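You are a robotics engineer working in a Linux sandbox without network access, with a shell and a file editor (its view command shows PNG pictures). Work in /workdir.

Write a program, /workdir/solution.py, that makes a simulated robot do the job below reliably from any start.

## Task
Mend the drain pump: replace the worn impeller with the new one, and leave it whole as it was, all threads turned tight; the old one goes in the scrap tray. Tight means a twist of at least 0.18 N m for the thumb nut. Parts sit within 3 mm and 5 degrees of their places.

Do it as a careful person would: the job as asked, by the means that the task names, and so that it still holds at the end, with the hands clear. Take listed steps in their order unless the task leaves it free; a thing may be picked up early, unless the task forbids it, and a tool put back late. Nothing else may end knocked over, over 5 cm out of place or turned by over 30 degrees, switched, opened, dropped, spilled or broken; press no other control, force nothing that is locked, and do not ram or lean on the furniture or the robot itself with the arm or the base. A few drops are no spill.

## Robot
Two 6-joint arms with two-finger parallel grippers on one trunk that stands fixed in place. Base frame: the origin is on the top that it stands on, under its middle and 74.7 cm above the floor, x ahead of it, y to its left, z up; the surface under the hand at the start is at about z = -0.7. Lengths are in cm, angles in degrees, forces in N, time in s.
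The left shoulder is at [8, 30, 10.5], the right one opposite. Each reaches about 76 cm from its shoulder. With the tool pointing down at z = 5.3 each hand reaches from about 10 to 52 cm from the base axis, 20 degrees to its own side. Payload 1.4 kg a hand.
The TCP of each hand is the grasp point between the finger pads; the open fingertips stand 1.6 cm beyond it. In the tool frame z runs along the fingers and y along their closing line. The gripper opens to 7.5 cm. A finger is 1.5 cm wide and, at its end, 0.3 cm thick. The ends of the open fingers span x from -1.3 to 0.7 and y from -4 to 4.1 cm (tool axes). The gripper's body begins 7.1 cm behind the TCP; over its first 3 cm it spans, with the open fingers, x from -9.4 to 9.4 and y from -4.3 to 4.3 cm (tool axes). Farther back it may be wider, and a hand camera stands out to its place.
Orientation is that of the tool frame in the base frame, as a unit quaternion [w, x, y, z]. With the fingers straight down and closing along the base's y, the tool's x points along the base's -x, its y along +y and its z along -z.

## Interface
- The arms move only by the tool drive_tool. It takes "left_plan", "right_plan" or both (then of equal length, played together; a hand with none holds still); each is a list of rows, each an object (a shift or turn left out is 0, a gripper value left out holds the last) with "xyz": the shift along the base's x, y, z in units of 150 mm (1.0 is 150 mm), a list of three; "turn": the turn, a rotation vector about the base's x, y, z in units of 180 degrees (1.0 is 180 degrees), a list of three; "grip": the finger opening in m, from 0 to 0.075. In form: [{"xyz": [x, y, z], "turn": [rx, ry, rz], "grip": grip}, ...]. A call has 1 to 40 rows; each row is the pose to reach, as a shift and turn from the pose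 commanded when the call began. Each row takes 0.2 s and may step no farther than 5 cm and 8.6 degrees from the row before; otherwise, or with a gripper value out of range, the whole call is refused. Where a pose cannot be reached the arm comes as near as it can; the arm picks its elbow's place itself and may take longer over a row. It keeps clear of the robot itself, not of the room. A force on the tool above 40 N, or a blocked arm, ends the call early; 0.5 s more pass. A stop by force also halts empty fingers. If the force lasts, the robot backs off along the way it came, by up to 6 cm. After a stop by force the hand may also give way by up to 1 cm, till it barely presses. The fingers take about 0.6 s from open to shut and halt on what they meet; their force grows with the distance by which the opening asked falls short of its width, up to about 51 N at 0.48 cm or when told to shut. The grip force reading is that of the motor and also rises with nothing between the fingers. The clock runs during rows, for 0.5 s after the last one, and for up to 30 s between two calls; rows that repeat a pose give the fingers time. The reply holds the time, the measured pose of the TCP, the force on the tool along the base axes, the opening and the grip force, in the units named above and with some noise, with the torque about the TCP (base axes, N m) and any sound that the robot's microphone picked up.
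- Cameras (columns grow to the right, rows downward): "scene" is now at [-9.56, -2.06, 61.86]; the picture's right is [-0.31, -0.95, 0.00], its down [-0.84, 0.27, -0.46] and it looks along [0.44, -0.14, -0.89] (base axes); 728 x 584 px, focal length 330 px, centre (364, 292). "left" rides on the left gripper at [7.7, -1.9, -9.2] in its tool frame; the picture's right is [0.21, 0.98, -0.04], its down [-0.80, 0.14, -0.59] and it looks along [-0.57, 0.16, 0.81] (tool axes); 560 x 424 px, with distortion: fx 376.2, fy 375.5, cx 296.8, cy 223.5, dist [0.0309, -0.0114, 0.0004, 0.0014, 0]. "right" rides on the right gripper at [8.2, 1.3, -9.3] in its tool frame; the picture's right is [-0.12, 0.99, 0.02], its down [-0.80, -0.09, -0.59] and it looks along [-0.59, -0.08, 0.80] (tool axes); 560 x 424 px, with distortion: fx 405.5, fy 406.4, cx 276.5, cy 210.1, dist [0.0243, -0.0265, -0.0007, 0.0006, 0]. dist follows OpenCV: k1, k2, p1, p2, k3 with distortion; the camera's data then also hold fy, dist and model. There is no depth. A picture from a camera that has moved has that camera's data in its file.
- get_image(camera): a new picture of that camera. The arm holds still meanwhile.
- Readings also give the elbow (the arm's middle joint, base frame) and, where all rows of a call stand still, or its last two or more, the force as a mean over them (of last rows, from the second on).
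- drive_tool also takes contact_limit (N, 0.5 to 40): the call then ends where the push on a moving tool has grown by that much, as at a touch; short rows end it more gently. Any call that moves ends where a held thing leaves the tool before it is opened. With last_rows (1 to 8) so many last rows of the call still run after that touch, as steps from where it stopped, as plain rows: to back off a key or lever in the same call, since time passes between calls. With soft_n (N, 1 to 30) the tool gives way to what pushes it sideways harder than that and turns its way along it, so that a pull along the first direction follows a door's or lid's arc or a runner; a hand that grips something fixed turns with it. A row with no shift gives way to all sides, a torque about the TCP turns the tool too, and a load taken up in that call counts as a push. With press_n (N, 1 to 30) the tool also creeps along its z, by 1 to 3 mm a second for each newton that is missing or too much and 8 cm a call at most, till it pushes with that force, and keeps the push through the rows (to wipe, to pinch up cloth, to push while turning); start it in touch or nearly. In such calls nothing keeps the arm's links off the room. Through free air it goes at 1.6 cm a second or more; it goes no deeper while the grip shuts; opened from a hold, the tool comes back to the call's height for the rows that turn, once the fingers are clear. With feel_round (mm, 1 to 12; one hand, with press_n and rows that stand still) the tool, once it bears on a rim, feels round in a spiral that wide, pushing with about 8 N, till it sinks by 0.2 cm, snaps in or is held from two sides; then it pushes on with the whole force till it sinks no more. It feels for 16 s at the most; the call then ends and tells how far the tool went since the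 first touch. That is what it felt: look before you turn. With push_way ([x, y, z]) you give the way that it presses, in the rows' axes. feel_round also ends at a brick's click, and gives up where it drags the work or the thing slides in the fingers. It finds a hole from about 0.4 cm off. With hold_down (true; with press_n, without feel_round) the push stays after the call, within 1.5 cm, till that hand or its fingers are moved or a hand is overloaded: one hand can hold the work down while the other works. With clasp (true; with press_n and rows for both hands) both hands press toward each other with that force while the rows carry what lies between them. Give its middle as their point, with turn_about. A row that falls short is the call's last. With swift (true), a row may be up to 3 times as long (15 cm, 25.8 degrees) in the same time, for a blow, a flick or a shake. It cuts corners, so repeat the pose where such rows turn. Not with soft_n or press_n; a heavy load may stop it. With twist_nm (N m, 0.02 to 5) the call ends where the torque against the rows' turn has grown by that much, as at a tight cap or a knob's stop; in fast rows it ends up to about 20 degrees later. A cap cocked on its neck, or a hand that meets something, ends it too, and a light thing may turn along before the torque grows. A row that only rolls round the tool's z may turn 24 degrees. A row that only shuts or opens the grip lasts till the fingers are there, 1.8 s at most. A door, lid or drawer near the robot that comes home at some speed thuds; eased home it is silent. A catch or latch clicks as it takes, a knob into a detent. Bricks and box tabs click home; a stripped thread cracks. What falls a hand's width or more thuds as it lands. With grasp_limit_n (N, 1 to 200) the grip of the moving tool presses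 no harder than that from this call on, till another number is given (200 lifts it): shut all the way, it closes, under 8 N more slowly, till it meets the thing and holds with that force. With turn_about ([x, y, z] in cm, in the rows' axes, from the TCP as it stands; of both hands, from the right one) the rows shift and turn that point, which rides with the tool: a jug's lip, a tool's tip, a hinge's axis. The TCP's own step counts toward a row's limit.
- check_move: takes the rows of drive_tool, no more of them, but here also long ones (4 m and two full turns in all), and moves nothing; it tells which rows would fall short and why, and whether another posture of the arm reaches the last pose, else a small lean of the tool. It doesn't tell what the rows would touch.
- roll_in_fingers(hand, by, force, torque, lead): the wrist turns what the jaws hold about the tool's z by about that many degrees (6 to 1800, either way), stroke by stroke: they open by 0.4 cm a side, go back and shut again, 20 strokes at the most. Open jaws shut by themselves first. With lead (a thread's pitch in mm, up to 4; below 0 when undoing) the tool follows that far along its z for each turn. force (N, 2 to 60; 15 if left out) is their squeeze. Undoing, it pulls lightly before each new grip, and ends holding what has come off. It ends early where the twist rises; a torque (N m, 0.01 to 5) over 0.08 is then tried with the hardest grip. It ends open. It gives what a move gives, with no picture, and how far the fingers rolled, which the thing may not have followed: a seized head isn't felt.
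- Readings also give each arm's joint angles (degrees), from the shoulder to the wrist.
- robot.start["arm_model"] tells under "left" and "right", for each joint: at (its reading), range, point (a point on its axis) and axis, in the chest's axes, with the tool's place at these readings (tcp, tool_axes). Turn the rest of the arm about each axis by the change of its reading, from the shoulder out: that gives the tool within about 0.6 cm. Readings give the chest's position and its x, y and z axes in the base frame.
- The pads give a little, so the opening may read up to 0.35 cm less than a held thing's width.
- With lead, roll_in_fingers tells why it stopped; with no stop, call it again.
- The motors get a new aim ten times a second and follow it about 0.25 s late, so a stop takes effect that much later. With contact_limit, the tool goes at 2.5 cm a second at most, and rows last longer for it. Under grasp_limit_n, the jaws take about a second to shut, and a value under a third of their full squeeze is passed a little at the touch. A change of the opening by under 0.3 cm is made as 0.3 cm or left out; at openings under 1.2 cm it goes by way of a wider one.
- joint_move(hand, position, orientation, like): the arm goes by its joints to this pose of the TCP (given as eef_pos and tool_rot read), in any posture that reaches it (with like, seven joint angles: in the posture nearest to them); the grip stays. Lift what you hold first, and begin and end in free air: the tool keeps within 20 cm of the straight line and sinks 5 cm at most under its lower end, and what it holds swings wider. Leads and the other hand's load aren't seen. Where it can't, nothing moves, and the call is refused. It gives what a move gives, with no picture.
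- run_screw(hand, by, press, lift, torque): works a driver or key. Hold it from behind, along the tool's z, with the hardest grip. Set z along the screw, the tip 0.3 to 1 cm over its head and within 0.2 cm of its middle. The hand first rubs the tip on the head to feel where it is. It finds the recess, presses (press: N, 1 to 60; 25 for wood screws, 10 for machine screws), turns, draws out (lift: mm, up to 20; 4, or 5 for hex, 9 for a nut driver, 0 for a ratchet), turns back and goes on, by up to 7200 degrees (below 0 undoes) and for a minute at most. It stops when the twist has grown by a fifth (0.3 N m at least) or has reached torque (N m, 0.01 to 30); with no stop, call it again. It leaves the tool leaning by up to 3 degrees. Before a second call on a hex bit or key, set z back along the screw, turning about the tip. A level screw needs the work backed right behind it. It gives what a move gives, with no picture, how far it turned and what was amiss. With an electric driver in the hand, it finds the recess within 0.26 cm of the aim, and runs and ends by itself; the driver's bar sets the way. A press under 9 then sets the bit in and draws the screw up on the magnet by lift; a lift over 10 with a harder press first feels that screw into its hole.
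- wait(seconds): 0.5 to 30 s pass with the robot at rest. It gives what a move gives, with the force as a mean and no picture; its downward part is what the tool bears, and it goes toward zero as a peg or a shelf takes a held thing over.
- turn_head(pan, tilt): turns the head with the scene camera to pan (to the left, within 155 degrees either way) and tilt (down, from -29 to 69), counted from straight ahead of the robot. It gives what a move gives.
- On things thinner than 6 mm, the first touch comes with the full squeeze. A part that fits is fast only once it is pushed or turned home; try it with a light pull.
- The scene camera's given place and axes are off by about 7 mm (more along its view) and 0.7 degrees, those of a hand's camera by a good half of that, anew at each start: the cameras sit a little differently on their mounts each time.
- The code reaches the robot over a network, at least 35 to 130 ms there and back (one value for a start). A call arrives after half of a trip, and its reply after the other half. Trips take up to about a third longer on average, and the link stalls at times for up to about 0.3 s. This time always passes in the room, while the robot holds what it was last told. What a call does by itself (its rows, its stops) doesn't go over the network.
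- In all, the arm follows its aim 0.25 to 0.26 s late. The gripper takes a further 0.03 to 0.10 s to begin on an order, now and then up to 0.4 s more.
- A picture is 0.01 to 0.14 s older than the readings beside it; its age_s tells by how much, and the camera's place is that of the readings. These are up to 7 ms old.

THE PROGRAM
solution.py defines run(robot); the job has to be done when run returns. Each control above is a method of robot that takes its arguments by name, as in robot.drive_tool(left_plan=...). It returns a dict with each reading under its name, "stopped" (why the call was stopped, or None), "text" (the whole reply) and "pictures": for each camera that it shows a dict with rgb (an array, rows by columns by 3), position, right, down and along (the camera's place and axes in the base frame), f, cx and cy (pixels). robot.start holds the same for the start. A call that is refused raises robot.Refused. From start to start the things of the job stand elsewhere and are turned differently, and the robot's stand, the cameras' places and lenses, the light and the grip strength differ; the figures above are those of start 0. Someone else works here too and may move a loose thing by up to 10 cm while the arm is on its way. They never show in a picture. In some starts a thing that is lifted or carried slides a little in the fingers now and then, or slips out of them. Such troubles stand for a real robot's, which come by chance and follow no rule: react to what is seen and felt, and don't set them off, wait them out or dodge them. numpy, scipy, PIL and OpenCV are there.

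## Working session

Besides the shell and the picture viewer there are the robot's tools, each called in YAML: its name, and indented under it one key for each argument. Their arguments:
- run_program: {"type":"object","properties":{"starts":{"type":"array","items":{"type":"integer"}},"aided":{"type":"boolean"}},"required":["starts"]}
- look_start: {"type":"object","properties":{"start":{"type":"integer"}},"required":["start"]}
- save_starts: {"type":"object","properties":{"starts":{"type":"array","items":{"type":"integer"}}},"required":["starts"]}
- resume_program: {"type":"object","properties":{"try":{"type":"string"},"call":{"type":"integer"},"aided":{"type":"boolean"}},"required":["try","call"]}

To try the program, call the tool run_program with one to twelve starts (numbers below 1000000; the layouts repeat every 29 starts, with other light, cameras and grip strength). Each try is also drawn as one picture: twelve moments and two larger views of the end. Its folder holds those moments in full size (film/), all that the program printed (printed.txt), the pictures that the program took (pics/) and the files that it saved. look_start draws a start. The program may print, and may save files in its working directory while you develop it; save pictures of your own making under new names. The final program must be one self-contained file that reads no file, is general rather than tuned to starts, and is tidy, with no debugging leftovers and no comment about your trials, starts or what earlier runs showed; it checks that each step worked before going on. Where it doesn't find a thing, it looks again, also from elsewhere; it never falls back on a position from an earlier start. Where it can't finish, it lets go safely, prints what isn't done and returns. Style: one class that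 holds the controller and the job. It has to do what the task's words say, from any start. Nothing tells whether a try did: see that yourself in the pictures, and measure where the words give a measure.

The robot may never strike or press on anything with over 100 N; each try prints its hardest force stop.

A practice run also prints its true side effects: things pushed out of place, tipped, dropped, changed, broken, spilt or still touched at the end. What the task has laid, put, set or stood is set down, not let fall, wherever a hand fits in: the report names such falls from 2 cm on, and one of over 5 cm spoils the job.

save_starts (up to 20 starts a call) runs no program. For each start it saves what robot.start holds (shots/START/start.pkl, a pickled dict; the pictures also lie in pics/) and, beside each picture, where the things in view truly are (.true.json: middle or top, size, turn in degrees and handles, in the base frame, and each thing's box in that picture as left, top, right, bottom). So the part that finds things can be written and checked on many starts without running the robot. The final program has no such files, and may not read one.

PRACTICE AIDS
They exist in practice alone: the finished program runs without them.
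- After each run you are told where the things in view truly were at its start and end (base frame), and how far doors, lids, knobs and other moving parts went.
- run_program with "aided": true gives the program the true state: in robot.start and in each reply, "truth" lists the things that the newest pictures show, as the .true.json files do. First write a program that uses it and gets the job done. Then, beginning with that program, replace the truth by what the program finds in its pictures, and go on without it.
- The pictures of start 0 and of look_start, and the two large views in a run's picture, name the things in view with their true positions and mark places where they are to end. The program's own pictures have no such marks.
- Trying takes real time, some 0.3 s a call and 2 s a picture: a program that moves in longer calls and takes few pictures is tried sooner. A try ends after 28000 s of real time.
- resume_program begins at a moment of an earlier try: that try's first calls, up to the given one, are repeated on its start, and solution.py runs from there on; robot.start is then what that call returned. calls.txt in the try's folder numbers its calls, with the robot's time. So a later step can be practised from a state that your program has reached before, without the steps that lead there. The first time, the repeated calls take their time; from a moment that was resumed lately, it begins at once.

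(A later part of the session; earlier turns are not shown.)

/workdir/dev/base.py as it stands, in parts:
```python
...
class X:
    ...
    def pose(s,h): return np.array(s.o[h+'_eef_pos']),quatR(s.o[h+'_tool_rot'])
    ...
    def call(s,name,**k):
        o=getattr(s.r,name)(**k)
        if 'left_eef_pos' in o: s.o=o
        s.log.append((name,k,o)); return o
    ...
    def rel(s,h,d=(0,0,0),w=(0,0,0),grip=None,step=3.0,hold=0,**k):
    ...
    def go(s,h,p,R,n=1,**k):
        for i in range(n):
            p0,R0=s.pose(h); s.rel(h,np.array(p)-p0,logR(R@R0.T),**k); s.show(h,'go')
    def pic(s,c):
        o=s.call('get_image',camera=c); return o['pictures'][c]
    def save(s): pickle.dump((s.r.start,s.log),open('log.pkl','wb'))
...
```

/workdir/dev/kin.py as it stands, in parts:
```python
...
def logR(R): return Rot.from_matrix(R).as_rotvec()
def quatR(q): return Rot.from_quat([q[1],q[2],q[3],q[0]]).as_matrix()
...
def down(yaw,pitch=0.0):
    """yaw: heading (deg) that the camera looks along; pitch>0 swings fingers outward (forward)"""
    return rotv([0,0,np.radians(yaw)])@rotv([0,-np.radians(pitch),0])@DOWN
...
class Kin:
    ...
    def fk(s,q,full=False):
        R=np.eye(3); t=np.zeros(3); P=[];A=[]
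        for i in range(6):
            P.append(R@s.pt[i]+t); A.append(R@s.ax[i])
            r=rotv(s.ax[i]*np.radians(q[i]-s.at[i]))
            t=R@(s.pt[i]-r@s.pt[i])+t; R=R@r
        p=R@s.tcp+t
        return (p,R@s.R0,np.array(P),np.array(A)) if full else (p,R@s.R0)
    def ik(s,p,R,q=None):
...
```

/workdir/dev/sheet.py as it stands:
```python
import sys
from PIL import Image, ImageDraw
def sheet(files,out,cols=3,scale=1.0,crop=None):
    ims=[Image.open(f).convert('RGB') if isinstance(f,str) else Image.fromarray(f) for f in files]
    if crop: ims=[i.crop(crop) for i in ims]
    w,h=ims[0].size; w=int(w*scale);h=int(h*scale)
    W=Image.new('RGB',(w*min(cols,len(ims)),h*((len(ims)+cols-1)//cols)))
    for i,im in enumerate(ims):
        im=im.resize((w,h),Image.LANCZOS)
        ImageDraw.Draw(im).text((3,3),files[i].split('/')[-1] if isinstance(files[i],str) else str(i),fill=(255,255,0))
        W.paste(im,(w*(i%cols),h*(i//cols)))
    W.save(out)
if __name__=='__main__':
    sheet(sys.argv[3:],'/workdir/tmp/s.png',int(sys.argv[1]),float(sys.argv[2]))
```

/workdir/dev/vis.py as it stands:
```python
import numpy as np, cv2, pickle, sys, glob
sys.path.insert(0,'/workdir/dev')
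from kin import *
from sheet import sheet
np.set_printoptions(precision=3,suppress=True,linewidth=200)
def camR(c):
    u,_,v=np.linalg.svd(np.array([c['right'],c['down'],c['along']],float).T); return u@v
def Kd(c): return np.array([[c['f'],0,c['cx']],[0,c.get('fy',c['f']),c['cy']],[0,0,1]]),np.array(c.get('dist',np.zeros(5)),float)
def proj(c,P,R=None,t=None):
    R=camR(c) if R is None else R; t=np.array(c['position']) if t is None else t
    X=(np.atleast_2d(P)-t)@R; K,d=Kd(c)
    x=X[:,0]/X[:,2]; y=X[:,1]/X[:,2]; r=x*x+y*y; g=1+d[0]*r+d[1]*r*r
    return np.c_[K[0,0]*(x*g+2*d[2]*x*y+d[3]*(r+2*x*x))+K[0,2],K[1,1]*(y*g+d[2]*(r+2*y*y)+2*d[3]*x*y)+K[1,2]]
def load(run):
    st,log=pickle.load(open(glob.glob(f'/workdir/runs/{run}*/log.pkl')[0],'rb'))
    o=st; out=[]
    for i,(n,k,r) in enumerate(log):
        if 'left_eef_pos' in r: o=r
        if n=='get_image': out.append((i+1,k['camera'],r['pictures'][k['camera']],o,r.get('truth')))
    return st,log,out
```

View /workdir/tmp/s.png

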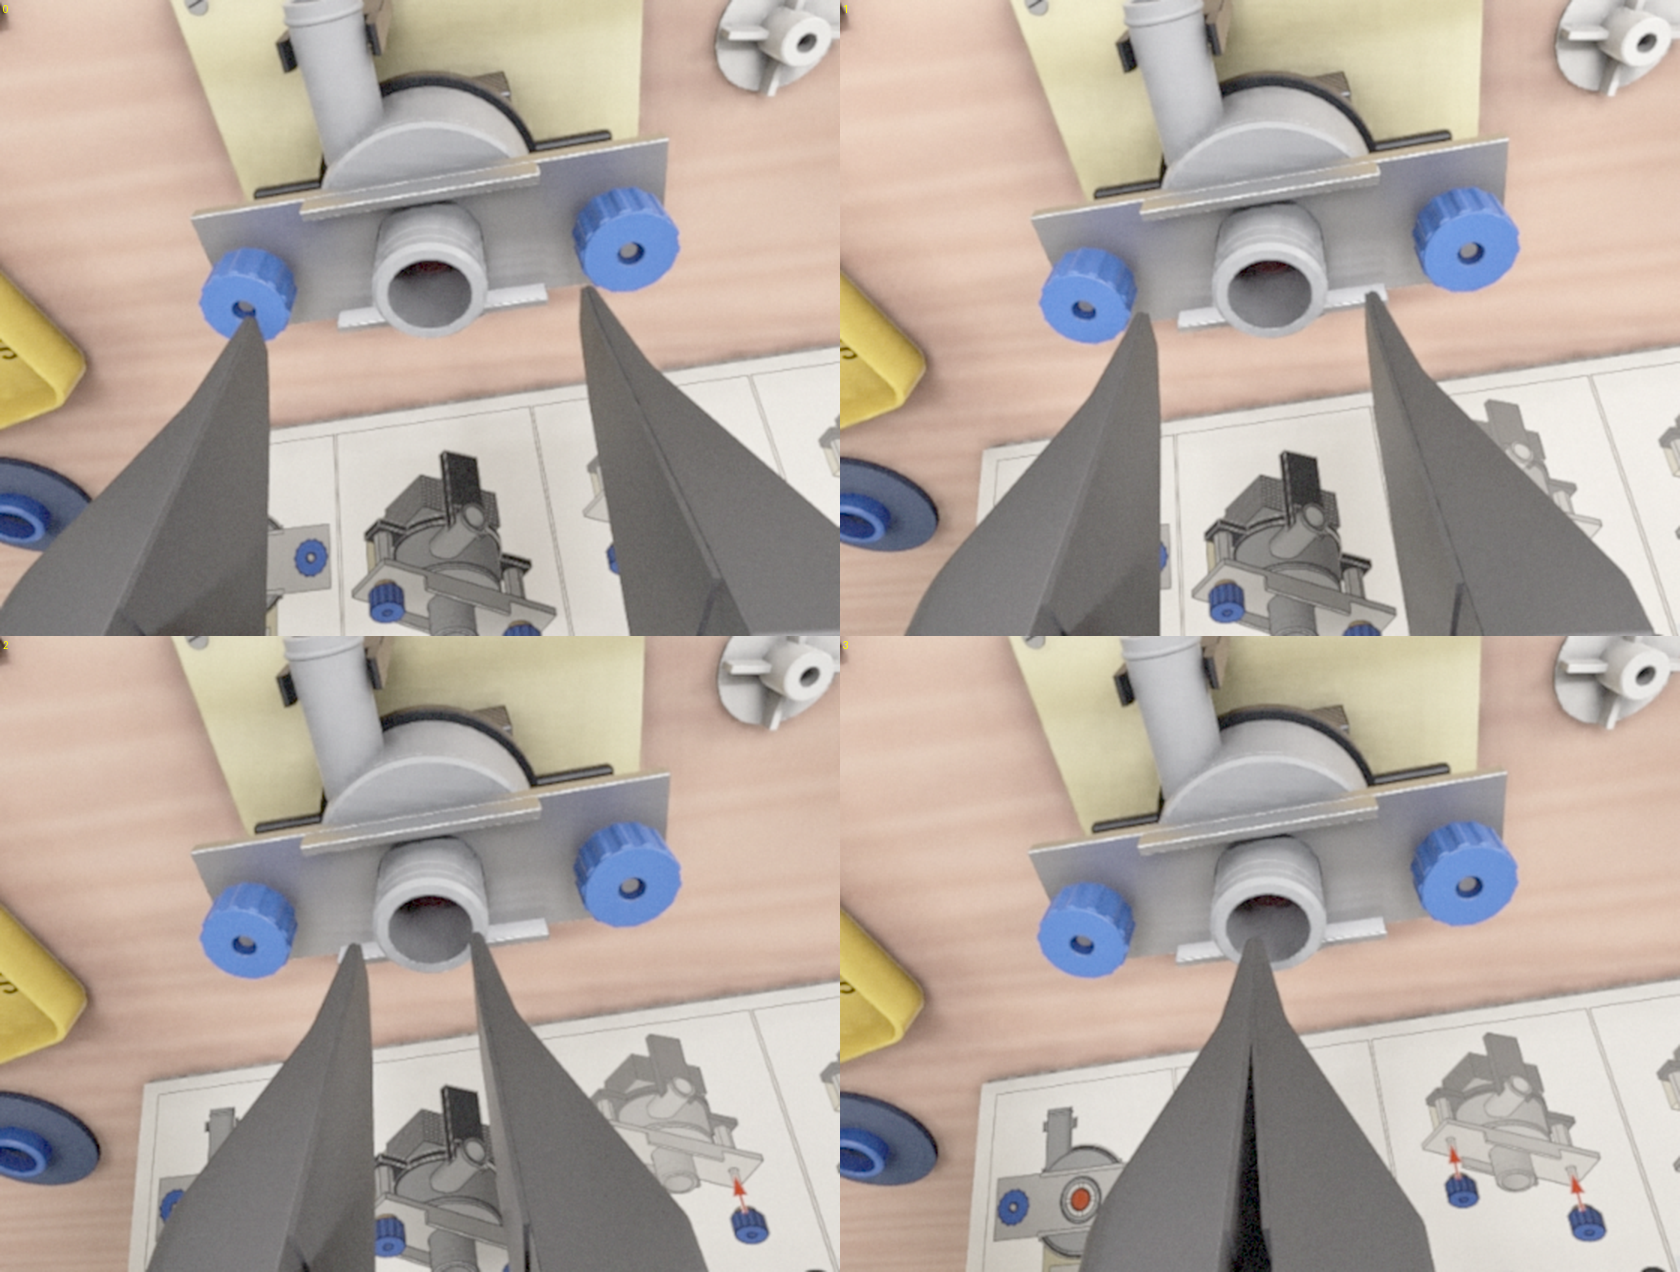

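View /workdir/tmp/a.png

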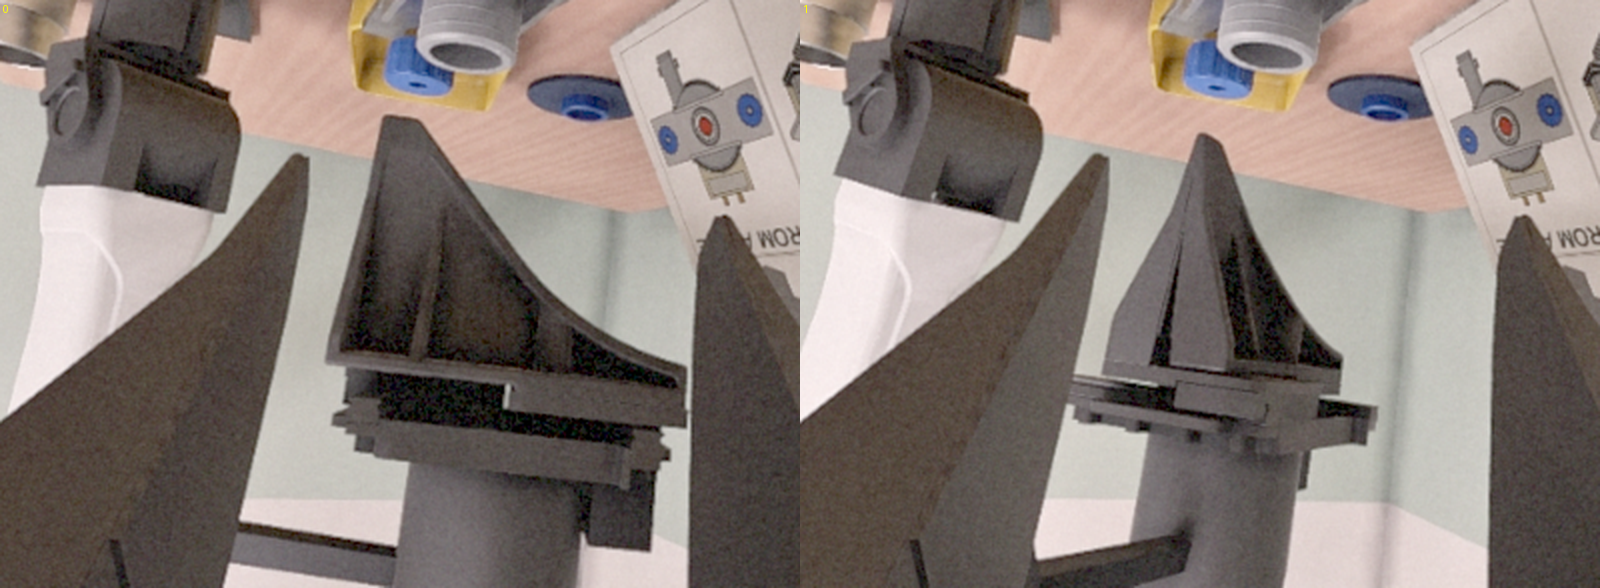

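```bash
cd /workdir && cat > tmp/t.py <<'E'
import sys; sys.path.insert(0,'dev')
from vis import *
for s in range(0,40,2):
    d=pickle.load(open(f'shots/{s}/start.pkl','rb'))
    out=''
    for h in ('left','right'):
        c=d['pictures'][h]; p=np.array(d[h+'_eef_pos']); R=quatR(d[h+'_tool_rot'])
        out+=f"{R.T@(c['position']-p)} {R.T@c['along']} {R.T@c['right']} f{c['f']:.0f} | "
    print(s,out)
E
python tmp/t.py
```

```text
0 [ 7.671 -1.817 -9.097] [-0.57   0.156  0.807] [ 0.205  0.978 -0.044] f376 | [ 8.147  1.323 -9.391] [-0.588 -0.086  0.805] [-0.12   0.993  0.018] f406 | 
2 [ 7.589 -1.236 -9.199] [-0.604  0.082  0.793] [0.207 0.977 0.056] f435 | [ 7.714  1.247 -9.476] [-0.671 -0.071  0.738] [-0.203  0.975 -0.091] f451 | 
4 [ 7.555 -2.037 -9.433] [-0.595  0.104  0.797] [0.219 0.975 0.035] f391 | [ 8.458  1.965 -9.589] [-0.675 -0.212  0.707] [-0.271  0.962  0.03 ] f396 | 
6 [ 8.157 -1.018 -9.613] [-0.585  0.19   0.789] [ 0.207  0.975 -0.081] f376 | [ 7.838  1.312 -9.464] [-0.586 -0.178  0.791] [-0.228  0.972  0.051] f426 | 
8 [ 7.77  -1.373 -9.372] [-0.657  0.141  0.741] [ 0.132  0.989 -0.071] f364 | [ 7.948  1.831 -9.715] [-0.609 -0.107  0.786] [-0.118  0.992  0.044] f403 | 
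10 [ 8.439 -1.094 -9.328] [-0.701  0.113  0.704] [ 0.131  0.991 -0.028] f422 | [ 8.291  1.712 -9.503] [-0.677 -0.107  0.728] [-0.112  0.993  0.041] f364 | 
12 [ 8.68  -1.105 -9.461] [-0.655  0.147  0.741] [ 0.212  0.977 -0.007] f449 | [ 8.308  1.73  -9.808] [-0.66  -0.068  0.748] [-0.186  0.98  -0.075] f402 | 
14 [ 8.044 -1.633 -9.146] [-0.677  0.091  0.731] [0.2   0.978 0.064] f444 | [ 7.978  2.172 -9.395] [-0.605 -0.155  0.781] [-0.225  0.974  0.019] f398 | 
16 [ 8.473 -2.128 -9.54 ] [-0.647  0.066  0.76 ] [0.226 0.968 0.108] f373 | [ 8.222  1.499 -9.481] [-0.608 -0.15   0.779] [-0.274  0.961 -0.029] f395 | 
18 [ 8.355 -1.239 -9.613] [-0.588  0.125  0.8  ] [ 0.126  0.99  -0.062] f422 | [ 8.875  1.307 -9.752] [-0.622 -0.069  0.78 ] [-0.176  0.983 -0.053] f435 | 
20 [ 7.719 -1.677 -9.156] [-0.626  0.073  0.777] [0.198 0.978 0.068] f432 | [ 8.366  1.751 -9.629] [-0.663 -0.095  0.742] [-0.242  0.966 -0.093] f365 | 
22 [ 8.042 -1.035 -9.682] [-0.567  0.169  0.806] [ 0.156  0.983 -0.096] f408 | [ 8.193  1.774 -9.804] [-0.696 -0.075  0.714] [-0.108  0.994 -0.001] f388 | 
24 [ 8.676 -1.478 -9.641] [-0.65   0.086  0.755] [0.194 0.979 0.055] f406 | [ 8.067  1.717 -9.369] [-0.658 -0.105  0.746] [-0.153  0.988  0.004] f401 | 
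26 [ 7.752 -2.144 -9.695] [-0.652  0.101  0.751] [0.187 0.982 0.03 ] f440 | [ 8.241  1.475 -9.513] [-0.702 -0.109  0.704] [-0.245  0.965 -0.095] f411 | 
28 [ 8.485 -1.824 -9.365] [-0.621  0.117  0.775] [0.219 0.975 0.029] f439 | [ 7.494  1.363 -9.291] [-0.708 -0.129  0.694] [-0.241  0.968 -0.066] f385 | 
30 [ 8.104 -1.682 -9.27 ] [-0.632  0.115  0.767] [ 0.114  0.992 -0.055] f379 | [ 8.052  2.044 -9.395] [-0.674 -0.195  0.712] [-0.284  0.959 -0.005] f420 | 
32 [ 8.092 -1.151 -9.189] [-0.676  0.162  0.719] [ 0.216  0.976 -0.017] f365 | [ 7.894  1.163 -9.586] [-0.66  -0.165  0.733] [-0.29   0.956 -0.047] f360 | 
34 [ 8.14  -1.267 -9.108] [-0.676  0.126  0.726] [ 0.174  0.985 -0.008] f437 | [ 7.945  1.099 -9.722] [-0.678 -0.096  0.729] [-0.12   0.993  0.019] f390 | 
36 [ 8.085 -2.106 -9.293] [-0.679  0.208  0.704] [ 0.213  0.974 -0.082] f418 | [ 7.739  1.979 -9.434] [-0.594 -0.074  0.801] [-0.174  0.984 -0.037] f415 | 
38 [ 8.01  -2.237 -9.156] [-0.637  0.098  0.765] [0.21  0.976 0.05 ] f452 | [ 7.88   1.941 -9.818] [-0.643 -0.188  0.742] [-0.234  0.971  0.043] f452 | 
```

```bash
cd /workdir && grep -v "roll\|^ *thumb" runs/008_start29/out.txt | grep -A1 "pull\| bar \|housing t\|clip t\|worn t" | cut -c1-190 | grep -v "^--" | head -90
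```

```text
51 pull t 87.2 [ 18.24 -10.18  12.53] z [ 0.06 -0.61] q [ 57.9   1.4 103.2  75.8  90.4   3.6] F [-0.7, 0.9, -1.6] T [-0.02, -0.02, -0.02] gap 2.37 10.9 None
53 pull t 88.4 [ 18.29 -10.26  14.04] z [ 0.06 -0.61] q [57.8  1.4 99.8 79.3 90.4  3.3] F [1.3, -0.7, -0.8] T [0.01, 0.01, -0.02] gap 2.37 11.2 None
55 go t 90.5 [ 29.28 -23.86  14.25] z [0.57 0.23] q [12.6  2.  98.5 78.8 89.9 11.7] F [-2.3, 0.1, -1.3] T [0.02, -0.02, -0.01] gap 2.37 11.0 None
103 pull t 172.5 [19.35  0.01 12.92] z [ 0.16 -0.3 ] q [64.8 22.6 76.5 81.2 90.2  9.8] F [-0.9, -2.0, -2.0] T [0.01, 0.01, 0.0] gap 2.41 10.7 None
105 pull t 173.7 [19.39 -0.02 14.38] z [ 0.11 -0.2 ] q [64.7 22.9 72.7 84.5 90.2  9.6] F [0.2, -1.4, -0.9] T [0.02, 0.01, -0.01] gap 2.41 10.8 None
107 go t 176.9 [ 21.75 -34.9   14.1 ] z [-0.46 -0.23] q [-13.3 -13.6 113.   81.1  90.3 -13.6] F [2.0, 0.7, 1.3] T [-0.04, 0.02, -0.04] gap 2.41 11.2 None
131 bar t 198.9 [19.   -5.21 10.04] z [ 0.55 -0.28] q [ 65.5  11.   98.1  70.9  90.7 -17.8] F [0.6, 0.7, 0.7] T [-0.04, 0.04, 0.11] gap 4.11 28.1 None
133 pull t 200.1 [18.97 -5.25 10.93] z [ 0.36 -0.75] q [ 65.5  11.2  96.   73.3  90.7 -17.8] F [0.9, -0.8, -1.2] T [0.0, -0.04, 0.14] gap 4.11 28.4 None
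     clamp bar [18.8, -5.1, 9.6] [12.9, 4.1, 1.3] -98.0 0 [9.0, 10.3]
135 pull t 201.4 [18.98 -5.3  12.37] z [ 0.27 -0.99] q [ 65.4  11.2  92.7  76.8  90.7 -17.7] F [0.0, -0.3, -1.1] T [-0.02, -0.05, 0.06] gap 4.11 27.8 None
     clamp bar [18.8, -5.2, 11.1] [12.9, 4.1, 1.3] -98.0 1 [10.4, 11.8]
137 pull t 202.6 [18.97 -5.3  13.97] z [ 0.27 -0.83] q [ 65.4  11.3  89.   80.4  90.7 -17.4] F [-0.6, -0.5, -2.0] T [-0.03, -0.05, -0.05] gap 4.11 28.1 None
     clamp bar [18.8, -5.2, 12.7] [12.9, 4.1, 1.3] -98.0 1 [12.0, 13.4]
139 go t 205.6 [ 19.09 -18.95  14.06] z [ 0.34 -0.13] q [ 31.4 -15.1 114.   80.8  90.3  38. ] F [0.6, 0.7, -0.7] T [0.01, -0.02, 0.01] gap 4.11 28.3 None
     clamp bar [19.2, -19.0, -0.1] [12.9, 4.1, 1.3] 171.0 0 [-0.7, 0.6]
148 go t 214.3 [18.78 -5.35 14.93] z [ 0.18 -0.19] q [53.6  0.  99.  81.  90.2 93.4] F [-0.4, -1.4, -1.1] T [-0.01, 0.03, 0.03] gap 7.51 0.0 None
163 housing t 227.7 [18.83 -5.2  10.14] z [-0.25 -0.33] q [59.5 11.1 97.9 71.5 89.9 19.7] F [0.2, -0.4, -0.2] T [0.01, -0.04, 0.01] gap 2.77 40.4 None
165 pull t 228.9 [18.78 -5.39 11.13] z [-0.56 -0.81] q [59.4 11.1 95.7 74.2 89.9 19.6] F [-0.6, -0.4, -1.2] T [0.0, -0.01, 0.0] gap 2.77 39.9 None
    >> []
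167 pull t 230.2 [18.82 -5.35 12.66] z [-0.6 -0.7] q [59.4 11.  92.3 77.6 89.9 19.6] F [0.5, -0.3, -1.0] T [0.01, 0.02, 0.02] gap 2.77 40.3 None
    >> []
169 pull t 231.4 [18.87 -5.34 14.32] z [-0.53 -0.56] q [59.3 11.1 88.4 81.3 89.9 19.5] F [-1.0, -1.8, -2.7] T [-0.01, -0.02, 0.02] gap 2.77 40.3 None
    >> []
171 pull t 232.6 [18.93 -5.33 15.94] z [-0.35 -0.37] q [59.2 11.3 84.4 84.8 89.9 19.5] F [-1.4, -1.6, -0.9] T [0.02, -0.02, -0.05] gap 2.77 39.8 None
    >> []
198 clip t 257.3 [18.78 -5.1   9.35] z [-0.11  0.46] q [ 55.2   6.8 104.6  68.4  89.7  55.7] F [-0.1, 0.1, 2.1] T [-0.08, -0.05, 0.01] gap 1.33 51.1 None
200 pull t 258.5 [18.73 -5.12  9.4 ] z [-0.23 -0.11] q [ 55.3   7.1 104.2  69.   89.8  55.9] F [-0.8, -0.3, -5.7] T [-0.03, 0.04, 0.03] gap 1.33 50.7 None
    >> []
202 pull t 259.8 [18.73 -5.13  9.44] z [-0.46 -0.8 ] q [ 55.5   7.7 103.4  69.9  90.1  56. ] F [-2.1, 0.0, -7.8] T [0.05, 0.02, 0.03] gap 1.33 50.9 None
    >> []
204 pull t 261.0 [18.65 -5.22 11.31] z [-0.35 -0.46] q [ 55.4   6.7 100.2  73.6  90.   55.9] F [-0.3, 0.1, -0.5] T [0.02, -0.04, -0.01] gap 1.33 50.8 None
    >> ['heard: pop']
206 pull t 262.2 [18.75 -5.18 12.13] z [-0.23 -0.34] q [55.4  6.7 98.3 75.4 90.  55.9] F [-0.7, 0.3, -0.2] T [0.0, -0.03, 0.01] gap 1.33 51.3 None
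    >> []
208 pull t 263.4 [18.75 -5.13 13.08] z [-0.23 -0.23] q [55.4  6.7 96.2 77.4 90.  55.9] F [-0.7, -0.3, 0.1] T [0.0, 0.03, -0.04] gap 1.33 51.3 None
    >> []
210 pull t 264.7 [18.65 -5.18 13.75] z [-0.35 -0.46] q [55.5  6.8 94.6 79.2 90.  55.9] F [-1.1, -2.1, -2.6] T [0.06, 0.04, 0.0] gap 1.33 50.8 None
    >> []
236 worn t 290.1 [18.81 -5.07  8.54] z [-0.11  0.46] q [ 55.2   7.1 106.1  66.4  89.6  55.2] F [0.3, -0.7, 0.0] T [0.03, 0.0, -0.04] gap 1.44 50.8 None
238 pull t 291.5 [18.82 -5.13  9.23] z [-0.34  0.23] q [ 55.1   7.1 104.5  68.4  89.6  55.1] F [-0.1, -0.5, -0.9] T [0.02, 0.02, -0.02] gap 1.44 51.3 None
    >> []
240 pull t 292.9 [18.85 -5.13 10.09] z [-0.46  0.  ] q [ 55.    7.1 102.6  70.5  89.6  55. ] F [-1.3, -0.9, -1.4] T [0.02, -0.05, 0.01] gap 1.44 50.8 None
    >> []
242 pull t 294.4 [18.84 -5.15 11.09] z [-0.57 -0.11] q [ 55.    7.1 100.3  73.   89.6  55. ] F [-1.2, -0.1, -0.5] T [0.02, -0.02, 0.0] gap 1.44 51.6 None
    >> []
244 pull t 295.8 [18.75 -5.27 12.08] z [-0.46 -0.34] q [55.1  6.8 98.4 75.4 89.8 55.1] F [0.1, -0.1, -0.4] T [0.01, 0.0, 0.01] gap 1.44 51.3 None
    >> []
246 pull t 297.2 [18.76 -5.2  13.16] z [-0.46 -0.34] q [55.2  6.8 95.9 77.8 89.7 55.2] F [-0.2, -0.3, -2.2] T [0.0, -0.02, 0.01] gap 1.44 50.7 None
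    >> []
248 pull t 298.7 [18.82 -5.19 14.22] z [-0.34 -0.11] q [55.1  6.9 93.5 80.  89.7 55.2] F [0.1, -0.1, -1.3] T [0.02, 0.02, 0.03] gap 1.44 51.0 None
    >> []
```

```bash
cd /workdir && cat > dev/e5.py <<'E'
import sys
def run(robot):
    sys.stdout=open('out.txt','w',buffering=1)
    x=X(robot); h='right'; K=x.kin[h]
    x.go(h,[26,-22,15],down(20),1,grip=3.6)
    x.go(h,[20,-10,14],down(20),1,grip=3.6)
    rng=np.random.default_rng(0)
    def dither(amp=1.0,n=6,d=np.zeros(3)):
        q=x.q(h); p0,R0=K.fk(q); rows=[]
        for i in range(n):
            a=amp*(1-i/n)*(-1)**i
            p,R=K.fk(q+a*np.array([.6,.6,.6,1,1,1]))
            rows+=[{'xyz':((p-p0+d)/15).tolist(),'turn':(logR(R@R0.T)/np.pi).tolist()}]
        rows.append({'xyz':(d/15).tolist()})
        x.call('drive_tool',right_plan=rows)
    dither(); q0=x.q(h); pc,Rc=K.fk(q0); pr=x.pose(h)[0]; off=pr-pc
    def rep(tag):
        qc,_=K.ik(pc,Rc,q0); p,R=x.pose(h)
        print(tag,'t',x.o['time_s'],'cmd',(pc+off-pr)*10,'pos',(p-pr)*10,'err',(p-pc-off)*10,'dq',x.q(h)-qc,'F',x.o[h+'_ft_force'])
    for ax in range(3):
        for sg in [1]*6+[-1]*6:
            d=np.eye(3)[ax]*.05*sg; x.rel(h,d); pc=pc+d; rep('step')
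    for i in range(6):
        d=rng.normal(size=3)*1.0; d[2]=(-1)**i*1.5; x.rel(h,d); pc=pc+d; rep('big')
        x.call('wait',seconds=1); rep(' wait1')
        if i<2: x.call('wait',seconds=5); rep(' wait5')
        dither(1.0 if i%2 else 2.0,6 if i<4 else 10); rep(' dith')
    for sg in [-1]*6+[1]*6:
        d=np.array([0,0,.3*sg]); x.rel(h,d); pc=pc+d; rep('z')
E
cat dev/kin.py dev/base.py dev/e5.py > solution.py
```

```text
(no output)
```

run_program:
  starts: [29,58]
  aided: true

```text
start 29: the program crashed; ended at 40 s after 43 calls; force stops 0; side effects: none; picture: runs/009_start29/film.png
truly, at the start (base frame, cm): new impeller middle [18.8, 7.9, 0.5], turned -106.0 degrees; pump housing middle [17.3, -5.0, 8.1], turned -97.0 degrees; clamp bar middle [18.8, -5.2, 8.8], turned -97.0 degrees; thumb nut middle [19.4, -0.1, 9.6], turned 3.0 degrees; thumb nut middle [18.3, -10.2, 9.6], turned -112.0 degrees; scrap top [21.8, -32.7, -0.3], turned -82.0 degrees; scrap tray middle [21.8, -32.7, 0.8], turned -82.0 degrees; dust filter middle [35.2, -37.6, 0.2], turned -97.0 degrees; leaflet middle [44.2, -4.7, 13.6], turned -94.0 degrees; trim sleeve middle [-3.0, -38.2, 2.2], turned -97.0 degrees
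truly, at the end (base frame, cm): new impeller middle [18.8, 7.9, 0.5], turned -106.0 degrees; pump housing middle [17.3, -5.0, 8.1], turned -97.0 degrees; clamp bar middle [18.8, -5.2, 8.8], turned -97.0 degrees; shaft clip middle [18.8, -5.2, 8.3], turned -97.0 degrees; thumb nut middle [19.4, -0.1, 9.6], turned 3.0 degrees; thumb nut middle [18.3, -10.2, 9.6], turned -112.0 degrees; scrap top [21.8, -32.7, -0.3], turned -82.0 degrees; leaflet middle [44.2, -4.7, 13.6], turned -94.0 degrees; scrap tray middle [21.8, -32.7, 0.8], turned -82.0 degrees; dust filter middle [35.2, -37.6, 0.2], turned -97.0 degrees; trim sleeve middle [-3.0, -38.2, 2.2], turned -97.0 degrees
Traceback (most recent call last):
  File "solution.py", line 114, in run
    dither(1.0 if i%2 else 2.0,6 if i<4 else 10); rep(' dith')
    ~~~~~~^^^^^^^^^^^^^^^^^^^^^^^^^^^^^^^^^^^^^^
  File "solution.py", line 102, in dither
    x.call('drive_tool',right_plan=rows)
    ~~~~~~^^^^^^^^^^^^^^^^^^^^^^^^^^^^^^
  File "solution.py", line 50, in call
    o=getattr(s.r,name)(**k)
Refused: row 2 steps farther than a row can; nothing moved

start 58: the program crashed; ended at 41 s after 43 calls; force stops 0; side effects: none; picture: runs/009_start58/film.png
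truly, at the start (base frame, cm): new impeller middle [18.8, 7.9, 0.5], turned -106.0 degrees; pump housing middle [17.3, -5.0, 8.1], turned -97.0 degrees; clamp bar middle [18.8, -5.2, 8.8], turned -97.0 degrees; thumb nut middle [19.4, -0.1, 9.6], turned 3.0 degrees; thumb nut middle [18.3, -10.2, 9.6], turned -112.0 degrees; scrap top [21.8, -32.7, -0.3], turned -82.0 degrees; scrap tray middle [21.8, -32.7, 0.8], turned -82.0 degrees; dust filter middle [35.2, -37.6, 0.2], turned -97.0 degrees; leaflet middle [44.2, -4.7, 13.6], turned -94.0 degrees; trim sleeve middle [-3.0, -38.2, 2.2], turned -97.0 degrees
truly, at the end (base frame, cm): new impeller middle [18.8, 7.9, 0.5], turned -106.0 degrees; pump housing middle [17.3, -5.0, 8.1], turned -97.0 degrees; clamp bar middle [18.8, -5.2, 8.8], turned -97.0 degrees; shaft clip middle [18.8, -5.2, 8.3], turned -97.0 degrees; thumb nut middle [19.4, -0.1, 9.6], turned 3.0 degrees; thumb nut middle [18.3, -10.2, 9.6], turned -112.0 degrees; scrap top [21.8, -32.7, -0.3], turned -82.0 degrees; leaflet middle [44.2, -4.7, 13.6], turned -94.0 degrees; scrap tray middle [21.8, -32.7, 0.8], turned -82.0 degrees; dust filter middle [35.2, -37.6, 0.2], turned -97.0 degrees; trim sleeve middle [-3.0, -38.2, 2.2], turned -97.0 degrees
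Traceback (most recent call last):
  File "solution.py", line 114, in run
    dither(1.0 if i%2 else 2.0,6 if i<4 else 10); rep(' dith')
    ~~~~~~^^^^^^^^^^^^^^^^^^^^^^^^^^^^^^^^^^^^^^
  File "solution.py", line 102, in dither
    x.call('drive_tool',right_plan=rows)
    ~~~~~~^^^^^^^^^^^^^^^^^^^^^^^^^^^^^^
  File "solution.py", line 50, in call
    o=getattr(s.r,name)(**k)
Refused: row 2 steps farther than a row can; nothing moved
```

```bash
cd /workdir && cat runs/009_start29/out.txt; tail -32 runs/009_start58/out.txt
```

```text
1 go t 1.4 [ 26.06 -22.1   14.88] z [-0.47  0.03] q [ 21.1  -2.2 101.4  81.2  89.8   1.1] F [-3.5, -1.3, -2.5] T [0.04, -0.03, 0.01] gap 3.59 0.0 None
2 go t 2.9 [ 19.88 -10.13  14.28] z [0.09 0.13] q [49.9  1.6 98.9 79.4 90.  29.7] F [-0.2, -1.0, -0.7] T [0.03, -0.04, 0.02] gap 3.59 0.1 None
step t 5.7 cmd [0.5 0.  0. ] pos [ 0.5 -0.4  0. ] err [ 0.  -0.4  0. ] dq [-0.02 -0.07  0.07 -0.    0.   -0.02] F [-0.1, 0.4, 0.2]
step t 6.4 cmd [1. 0. 0.] pos [ 0.5 -0.4  0. ] err [-0.5 -0.4  0. ] dq [ 0.06 -0.14  0.14 -0.    0.    0.06] F [-0.3, -0.5, -0.7]
step t 7.2 cmd [1.5 0.  0. ] pos [ 1.1 -0.1 -0.4] err [-0.4 -0.1 -0.4] dq [ 0.13 -0.21  0.22 -0.21  0.    0.13] F [0.1, -0.5, 0.2]
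step t 8.0 cmd [2. 0. 0.] pos [ 1.1 -0.1 -0.4] err [-0.9 -0.1 -0.4] dq [ 0.21 -0.28  0.29 -0.21  0.    0.21] F [0.0, -0.3, 0.5]
step t 8.8 cmd [2.5 0.  0. ] pos [ 1.9 -0.1 -0.6] err [-0.6 -0.1 -0.6] dq [ 0.09 -0.15  0.26 -0.11  0.    0.09] F [-1.2, -1.1, -0.4]
step t 9.5 cmd [3. 0. 0.] pos [ 1.9 -0.1 -0.6] err [-1.1 -0.1 -0.6] dq [ 0.17 -0.22  0.34 -0.11  0.    0.17] F [-0.9, -0.9, -1.3]
step t 10.3 cmd [2.5 0.  0. ] pos [ 1.9 -0.1 -0.6] err [-0.6 -0.1 -0.6] dq [ 0.09 -0.15  0.26 -0.11  0.    0.09] F [-1.2, 0.3, -0.4]
step t 11.0 cmd [2. 0. 0.] pos [ 1.7  0.1 -0.5] err [-0.3  0.1 -0.5] dq [ 0.11 -0.18  0.19 -0.11  0.    0.01] F [-0.1, -0.8, -0.7]
step t 11.8 cmd [1.5 0.  0. ] pos [ 1.7  0.1 -0.6] err [ 0.2  0.1 -0.6] dq [ 0.03 -0.01  0.12 -0.11  0.   -0.07] F [0.0, -0.3, 0.1]
step t 12.6 cmd [1. 0. 0.] pos [ 1.6  0.  -0.6] err [ 0.6  0.  -0.6] dq [-0.04 -0.04  0.04 -0.1   0.   -0.14] F [0.6, 0.1, 0.6]
step t 13.3 cmd [0.5 0.  0. ] pos [ 1.   0.3 -0.8] err [ 0.5  0.3 -0.8] dq [-0.02  0.03  0.07 -0.1   0.   -0.22] F [0.1, 0.9, 0.0]
step t 14.1 cmd [0. 0. 0.] pos [ 1.   0.3 -0.8] err [ 1.   0.3 -0.8] dq [-0.1  0.1  0.  -0.1  0.  -0.3] F [0.2, 0.3, 0.6]
step t 14.9 cmd [0.  0.5 0. ] pos [ 0.7  0.6 -0.8] err [ 0.7  0.1 -0.8] dq [-0.07  0.02  0.09 -0.1  -0.   -0.27] F [-0.9, -0.4, 0.4]
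step t 15.6 cmd [0. 1. 0.] pos [ 0.1  0.8 -1. ] err [ 0.1 -0.2 -1. ] dq [-0.03 -0.07  0.17 -0.11 -0.   -0.13] F [0.3, -0.6, -0.4]
step t 16.4 cmd [0.  1.5 0. ] pos [ 0.1  0.8 -0.9] err [ 0.1 -0.7 -0.9] dq [-0.1  -0.15  0.26 -0.11 -0.   -0.2 ] F [-0.4, -0.3, -0.4]
step t 17.2 cmd [0. 2. 0.] pos [ 0.1  0.8 -0.9] err [ 0.1 -1.2 -0.9] dq [-0.16 -0.23  0.35 -0.11 -0.   -0.26] F [0.9, -0.3, 0.5]
step t 17.9 cmd [0.  2.5 0. ] pos [ 0.1  0.8 -0.9] err [ 0.1 -1.7 -0.9] dq [-0.22 -0.32  0.44 -0.12 -0.   -0.32] F [0.2, 1.1, -0.8]
step t 18.7 cmd [0. 3. 0.] pos [-0.7  1.4 -0.8] err [-0.7 -1.6 -0.8] dq [-0.09 -0.3   0.42 -0.12 -0.   -0.19] F [0.1, -1.2, -1.6]
step t 19.5 cmd [0.  2.5 0. ] pos [-0.6  1.3 -0.8] err [-0.6 -1.2 -0.8] dq [-0.02 -0.32  0.44 -0.12 -0.   -0.12] F [0.1, -0.3, -0.1]
step t 20.2 cmd [0. 2. 0.] pos [ 0.   0.8 -0.9] err [ 0.  -1.2 -0.9] dq [-0.16 -0.23  0.35 -0.11 -0.   -0.16] F [0.1, 0.4, -0.1]
step t 21.0 cmd [0.  1.5 0. ] pos [-0.2  1.  -0.6] err [-0.2 -0.5 -0.6] dq [ 0.   -0.05  0.16 -0.11 -0.   -0.1 ] F [-0.5, 0.0, 0.1]
step t 21.8 cmd [0. 1. 0.] pos [-0.2  0.9 -0.6] err [-0.2 -0.1 -0.6] dq [ 0.07 -0.07  0.07 -0.11 -0.   -0.03] F [0.4, 0.4, 0.4]
step t 22.6 cmd [0.  0.5 0. ] pos [ 0.3  0.7 -0.7] err [ 0.3  0.2 -0.7] dq [ 0.03  0.02 -0.01 -0.1  -0.   -0.07] F [-1.2, 1.0, -0.6]
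step t 23.3 cmd [0. 0. 0.] pos [ 0.5  0.3 -0.7] err [ 0.5  0.3 -0.7] dq [ 0.   0.1 -0.1 -0.1  0.  -0.1] F [-0.1, 0.3, -1.0]
step t 24.1 cmd [0.  0.  0.5] pos [ 0.3  0.3 -0.6] err [ 0.3  0.3 -1.1] dq [ 0.    0.09  0.02 -0.21  0.   -0.1 ] F [0.2, 0.6, 0.0]
step t 24.9 cmd [0. 0. 1.] pos [ 0.1  0.4 -0.6] err [ 0.1  0.4 -1.6] dq [ 0.1   0.09  0.14 -0.33  0.   -0.1 ] F [-1.0, -0.5, -0.4]
step t 25.6 cmd [0.  0.  1.5] pos [ 0.1  0.4 -0.6] err [ 0.1  0.4 -2.1] dq [ 0.1   0.08  0.26 -0.44  0.   -0.1 ] F [0.0, -0.4, -0.3]
step t 26.4 cmd [0. 0. 2.] pos [ 0.   0.2 -0.3] err [ 0.   0.2 -2.3] dq [ 0.1   0.08  0.38 -0.36  0.   -0.1 ] F [-0.3, 0.0, -0.5]
step t 27.2 cmd [0.  0.  2.5] pos [-0.4  0.   0.8] err [-0.4  0.  -1.7] dq [ 0.1   0.07  0.3  -0.17  0.   -0.1 ] F [0.5, 0.4, -0.1]
step t 27.9 cmd [0. 0. 3.] pos [-0.4  0.   0.8] err [-0.4  0.  -2.2] dq [ 0.1   0.06  0.42 -0.38  0.   -0.1 ] F [0.0, -0.3, -1.1]
step t 28.7 cmd [0.  0.  2.5] pos [-0.4  0.   0.8] err [-0.4  0.  -1.7] dq [ 0.1   0.07  0.3  -0.27  0.   -0.1 ] F [-0.2, -0.1, -0.8]
step t 29.5 cmd [0. 0. 2.] pos [-0.4  0.2  0.7] err [-0.4  0.2 -1.3] dq [ 0.1   0.08  0.18 -0.16  0.   -0.1 ] F [0.3, 0.5, -0.2]
step t 30.2 cmd [0.  0.  1.5] pos [-0.4  0.1  0.7] err [-0.4  0.1 -0.8] dq [ 0.1   0.08  0.06 -0.04  0.   -0.1 ] F [0.7, 0.3, -0.8]
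step t 31.0 cmd [0. 0. 1.] pos [-0.2  0.5  0.6] err [-0.2  0.5 -0.4] dq [ 0.1   0.09 -0.06 -0.03  0.   -0.1 ] F [0.7, 1.4, 0.4]
step t 31.8 cmd [0.  0.  0.5] pos [-0.2  0.5  0.6] err [-0.2  0.5  0.1] dq [ 0.1   0.09 -0.18  0.09  0.   -0.1 ] F [1.3, 0.0, 0.8]
step t 32.5 cmd [0. 0. 0.] pos [ 0.1  0.3 -0.6] err [ 0.1  0.3 -0.6] dq [ 0.1  0.1  0.  -0.1  0.  -0.1] F [0.6, 0.1, 1.9]
big t 33.3 cmd [ 1.26 -1.32 15.  ] pos [ 0.7 -2.  12.5] err [-0.56 -0.68 -2.5 ] dq [-0.03 -0.12  0.65 -0.43  0.   -0.03] F [-0.9, 0.5, -0.5]
 wait1 t 34.9 cmd [ 1.26 -1.32 15.  ] pos [ 0.7 -1.9 12.5] err [-0.56 -0.58 -2.5 ] dq [ 0.07 -0.12  0.65 -0.43  0.   -0.03] F [-0.7, -1.6, -0.3]
 wait5 t 40.4 cmd [ 1.26 -1.32 15.  ] pos [ 0.7 -1.9 12.5] err [-0.56 -0.58 -2.5 ] dq [ 0.07 -0.12  0.65 -0.43  0.   -0.03] F [-1.0, -1.2, -0.4]
step t 11.1 cmd [2. 0. 0.] pos [ 1.7  0.  -0.1] err [-0.3  0.  -0.1] dq [-0.09  0.12 -0.21  0.19 -0.    0.01] F [-0.9, -0.2, -1.4]
step t 11.9 cmd [1.5 0.  0. ] pos [1.4 0.4 0.5] err [-0.1  0.4  0.5] dq [ 0.03  0.19 -0.38  0.19 -0.    0.03] F [-1.1, -1.1, -0.3]
step t 12.6 cmd [1. 0. 0.] pos [1.7 0.3 0.4] err [0.7 0.3 0.4] dq [-0.14  0.26 -0.46  0.19 -0.   -0.04] F [-0.3, 0.2, -0.2]
step t 13.4 cmd [0.5 0.  0. ] pos [1.6 0.4 0.4] err [1.1 0.4 0.4] dq [-0.12  0.33 -0.53  0.2  -0.   -0.12] F [0.2, -0.5, 0.4]
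step t 14.2 cmd [0. 0. 0.] pos [1.1 0.8 0.5] err [1.1 0.8 0.5] dq [-0.1  0.4 -0.6  0.2  0.  -0.1] F [-0.4, -0.2, 1.1]
step t 14.9 cmd [0.  0.5 0. ] pos [1.1 0.8 0.5] err [1.1 0.3 0.5] dq [-0.16  0.32 -0.51  0.2   0.   -0.16] F [1.2, 0.5, -0.2]
step t 15.7 cmd [0. 1. 0.] pos [1.1 0.8 0.4] err [ 1.1 -0.2  0.4] dq [-0.23  0.23 -0.42  0.19  0.   -0.23] F [-1.1, -0.4, -0.5]
step t 16.5 cmd [0.  1.5 0. ] pos [1.4 1.4 0.2] err [ 1.4 -0.1  0.2] dq [-0.29  0.15 -0.34  0.09  0.   -0.29] F [0.1, 0.6, 0.1]
step t 17.2 cmd [0. 2. 0.] pos [0.9 1.9 0.2] err [ 0.9 -0.1  0.2] dq [-0.26  0.06 -0.25  0.08  0.   -0.16] F [0.3, -0.1, 0.2]
step t 18.0 cmd [0.  2.5 0. ] pos [0.2 2.1 0.2] err [ 0.2 -0.4  0.2] dq [-0.12 -0.02 -0.16  0.18  0.   -0.12] F [-0.1, -1.0, -1.2]
step t 18.8 cmd [0. 3. 0.] pos [0.2 2.1 0.2] err [ 0.2 -0.9  0.2] dq [-0.18 -0.1  -0.07  0.07  0.   -0.18] F [-0.3, -0.9, 0.5]
step t 19.5 cmd [0.  2.5 0. ] pos [0.7 1.6 0.3] err [ 0.7 -0.9  0.3] dq [-0.32 -0.02 -0.16  0.18  0.   -0.12] F [1.2, 2.2, 1.1]
step t 20.3 cmd [0. 2. 0.] pos [0.3 2.  0.2] err [ 0.3 -0.   0.2] dq [-0.16  0.06 -0.25  0.08  0.   -0.06] F [0.7, 1.0, -0.8]
step t 21.1 cmd [0.  1.5 0. ] pos [ 0.9  1.2 -0.1] err [ 0.9 -0.3 -0.1] dq [-0.29  0.15 -0.24  0.09  0.   -0.09] F [1.2, 1.4, 1.1]
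step t 21.8 cmd [0. 1. 0.] pos [ 0.7  1.3 -0.1] err [ 0.7  0.3 -0.1] dq [-0.13  0.23 -0.32  0.09  0.   -0.03] F [0.9, 0.5, 0.8]
step t 22.6 cmd [0.  0.5 0. ] pos [ 0.7  1.3 -0.1] err [ 0.7  0.8 -0.1] dq [-0.06  0.32 -0.41  0.1   0.    0.04] F [0.2, 1.2, 0.3]
step t 23.3 cmd [0. 0. 0.] pos [ 0.7  1.3 -0.1] err [ 0.7  1.3 -0.1] dq [ 0.   0.4 -0.5  0.1  0.   0.1] F [0.7, 1.1, 0.9]
step t 24.1 cmd [0.  0.  0.5] pos [ 0.7  1.3 -0.1] err [ 0.7  1.3 -0.6] dq [ 0.    0.39 -0.38 -0.01  0.    0.1 ] F [1.2, 0.1, 0.5]
step t 24.9 cmd [0. 0. 1.] pos [ 0.4  1.2 -0.2] err [ 0.4  1.2 -1.2] dq [ 0.    0.39 -0.16 -0.13  0.    0.  ] F [-0.4, -0.8, -1.1]
step t 25.6 cmd [0.  0.  1.5] pos [ 0.9  0.8 -0.2] err [ 0.9  0.8 -1.7] dq [-0.1   0.38 -0.04 -0.24  0.    0.  ] F [0.3, 0.4, 0.6]
step t 26.4 cmd [0. 0. 2.] pos [ 0.7  0.7 -0.1] err [ 0.7  0.7 -2.1] dq [-0.1   0.38  0.08 -0.26  0.    0.  ] F [0.6, 0.3, -0.1]
step t 27.2 cmd [0.  0.  2.5] pos [0.  0.3 0.3] err [ 0.   0.3 -2.2] dq [ 0.    0.37  0.1  -0.17  0.   -0.  ] F [-0.6, -0.3, 0.4]
step t 28.0 cmd [0. 0. 3.] pos [ 0.3 -0.1  0.3] err [ 0.3 -0.1 -2.7] dq [-0.1   0.36  0.22 -0.18  0.   -0.  ] F [0.0, -0.7, 0.1]
step t 28.7 cmd [0.  0.  2.5] pos [0.  0.6 0.8] err [ 0.   0.6 -1.7] dq [ 0.    0.37 -0.1  -0.07  0.   -0.  ] F [0.3, -0.4, -1.0]
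step t 29.5 cmd [0. 0. 2.] pos [0.  0.7 1.1] err [ 0.   0.7 -0.9] dq [ 0.    0.38 -0.22  0.04  0.    0.  ] F [0.8, 1.1, 0.7]
step t 30.3 cmd [0.  0.  1.5] pos [0.  0.7 1.1] err [ 0.   0.7 -0.4] dq [ 0.    0.38 -0.34  0.16  0.    0.  ] F [0.8, 0.6, -0.8]
step t 31.1 cmd [0. 0. 1.] pos [0.  0.7 1.1] err [0.  0.7 0.1] dq [ 0.    0.39 -0.46  0.27  0.    0.  ] F [0.9, 0.5, 0.0]
step t 31.9 cmd [0.  0.  0.5] pos [0.5 0.7 0.9] err [0.5 0.7 0.4] dq [-0.1   0.39 -0.58  0.29  0.    0.  ] F [-0.1, 0.3, 0.3]
step t 32.6 cmd [0. 0. 0.] pos [0.4 0.9 0.7] err [0.4 0.9 0.7] dq [-0.1  0.4 -0.6  0.3  0.   0. ] F [1.1, 1.6, 0.7]
big t 33.4 cmd [ 1.26 -1.32 15.  ] pos [ 0.1 -0.8 12.6] err [-1.16  0.52 -2.4 ] dq [ 0.17  0.19  0.34 -0.23 -0.    0.17] F [-1.4, 0.0, -2.0]
 wait1 t 35.0 cmd [ 1.26 -1.32 15.  ] pos [ 0.2 -0.7 12.4] err [-1.06  0.62 -2.6 ] dq [ 0.17  0.19  0.34 -0.23 -0.    0.17] F [-0.1, -0.5, -0.5]
 wait5 t 40.5 cmd [ 1.26 -1.32 15.  ] pos [ 0.2 -0.7 12.4] err [-1.06  0.62 -2.6 ] dq [ 0.17  0.19  0.34 -0.23 -0.    0.17] F [-1.0, -0.2, -0.5]
```

```bash
cd /workdir && cat > dev/e6.py <<'E'
import sys
def run(robot):
    sys.stdout=open('out.txt','w',buffering=1)
    x=X(robot); h='right'; g=x.o[h+'_finger_gap']
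    name,seat,entry=min([(abs(g-a),n,s,e) for a,n,s,e in ((2.37,'nut',[18.26,-10.15,10.8],11.8),(4.11,'bar',[19,-5.21,10.04],12.15),(2.77,'hous',[18.83,-5.2,10.14],10.7),(1.33,'clip',[18.76,-5.11,9.35],10.1),(1.44,'worn',[18.81,-5.1,8.54],11.65))])[1:]
    seat=np.array(seat); top=entry+(1.1 if name=='bar' else .35)
    def fine(p,tol=.04):
        for i in range(7):
            e=p-x.pose(h)[0]
            if np.hypot(*e[:2])<tol and abs(e[2])<.15: break
            x.rel(h,e*[1,1,1 if abs(e[2])>.1 else 0])
    def rep(t):
        print('  ',t,((x.pose(h)[0]-seat)*10).round(1),x.o[h+'_ft_force'],x.o[h+'_finger_gap'],x.o['stopped'],[l for l in x.o['text'].split('\n') if 'heard' in l],[(t['centre'],t['tilt'],t['yaw']) for t in x.o['truth'] if name in t['name']])
    x.rel(h,grip=0,grasp_limit_n=200)
    try:
      for off in ([0,0],[0,.1],[.1,0],[0,-.2],[-.2,0],[0,.3],[.3,0]):
        print(name,'offset',off)
        fine(np.r_[seat[:2]+off,top]); rep('above'); x.pic(h)
        x.rel(h,[0,0,entry-.5-top],step=.2); rep('down'); x.pic(h)
        rows=[{'xyz':[r*np.cos(a)/15,r*np.sin(a)/15,0]} for r,a in zip(np.r_[np.linspace(.1,.5,24),np.linspace(.5,0,8)],np.arange(32)*np.pi/4)]
        if x.pose(h)[0][2]>entry-.3: x.call('drive_tool',right_plan=rows); rep('spiral'); x.pic(h)
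        x.rel(h,[0,0,top-entry+1.2],step=.3); rep('up')
      fine(np.r_[seat[:2],top]); rep('above'); x.pic(h)
      x.rel(h,[0,0,entry-.5-top],step=.2); rep('down')
      x.rel(h,[0,0,seat[2]-entry+.5],step=.2); rep('seat')
      for i in range(6):
          x.rel(h,[0,0,-.4],step=.2); rep('press')
      x.pic(h)
    finally: x.save()
E
cat dev/kin.py dev/base.py dev/e6.py > solution.py
```

```text
(no output)
```

resume_program:
  try: "008_start29"
  call: 53
  aided: true

```text
start 29: the program ran to its end; ended at 171 s after 74 calls; force stops 0; side effects: dp nut b is still touched; picture: runs/010_start29/film.png
truly, at the start (base frame, cm): new impeller middle [18.8, 7.9, 0.5], turned -106.0 degrees; pump housing middle [17.3, -5.0, 8.1], turned -97.0 degrees; clamp bar middle [18.8, -5.2, 8.8], turned -97.0 degrees; thumb nut middle [19.4, -0.1, 9.6], turned 3.0 degrees; thumb nut middle [18.3, -10.2, 9.6], turned -112.0 degrees; scrap top [21.8, -32.7, -0.3], turned -82.0 degrees; scrap tray middle [21.8, -32.7, 0.8], turned -82.0 degrees; dust filter middle [35.2, -37.6, 0.2], turned -97.0 degrees; leaflet middle [44.2, -4.7, 13.6], turned -94.0 degrees; trim sleeve middle [-3.0, -38.2, 2.2], turned -97.0 degrees
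truly, at the end (base frame, cm): new impeller middle [18.8, 7.9, 0.5], turned -106.0 degrees; pump housing middle [17.3, -5.0, 8.1], turned -97.0 degrees; clamp bar middle [18.9, -5.2, 8.8], turned -97.0 degrees; thumb nut middle [19.4, -0.1, 9.6], turned 3.0 degrees; thumb nut middle [18.3, -10.2, 10.1], turned -57.0 degrees; scrap top [21.8, -32.7, -0.3], turned -82.0 degrees; scrap tray middle [21.8, -32.7, 0.8], turned -82.0 degrees; leaflet middle [44.2, -4.7, 13.6], turned -94.0 degrees; dust filter middle [35.2, -37.6, 0.2], turned -97.0 degrees; trim sleeve middle [-3.0, -38.2, 2.2], turned -97.0 degrees
```

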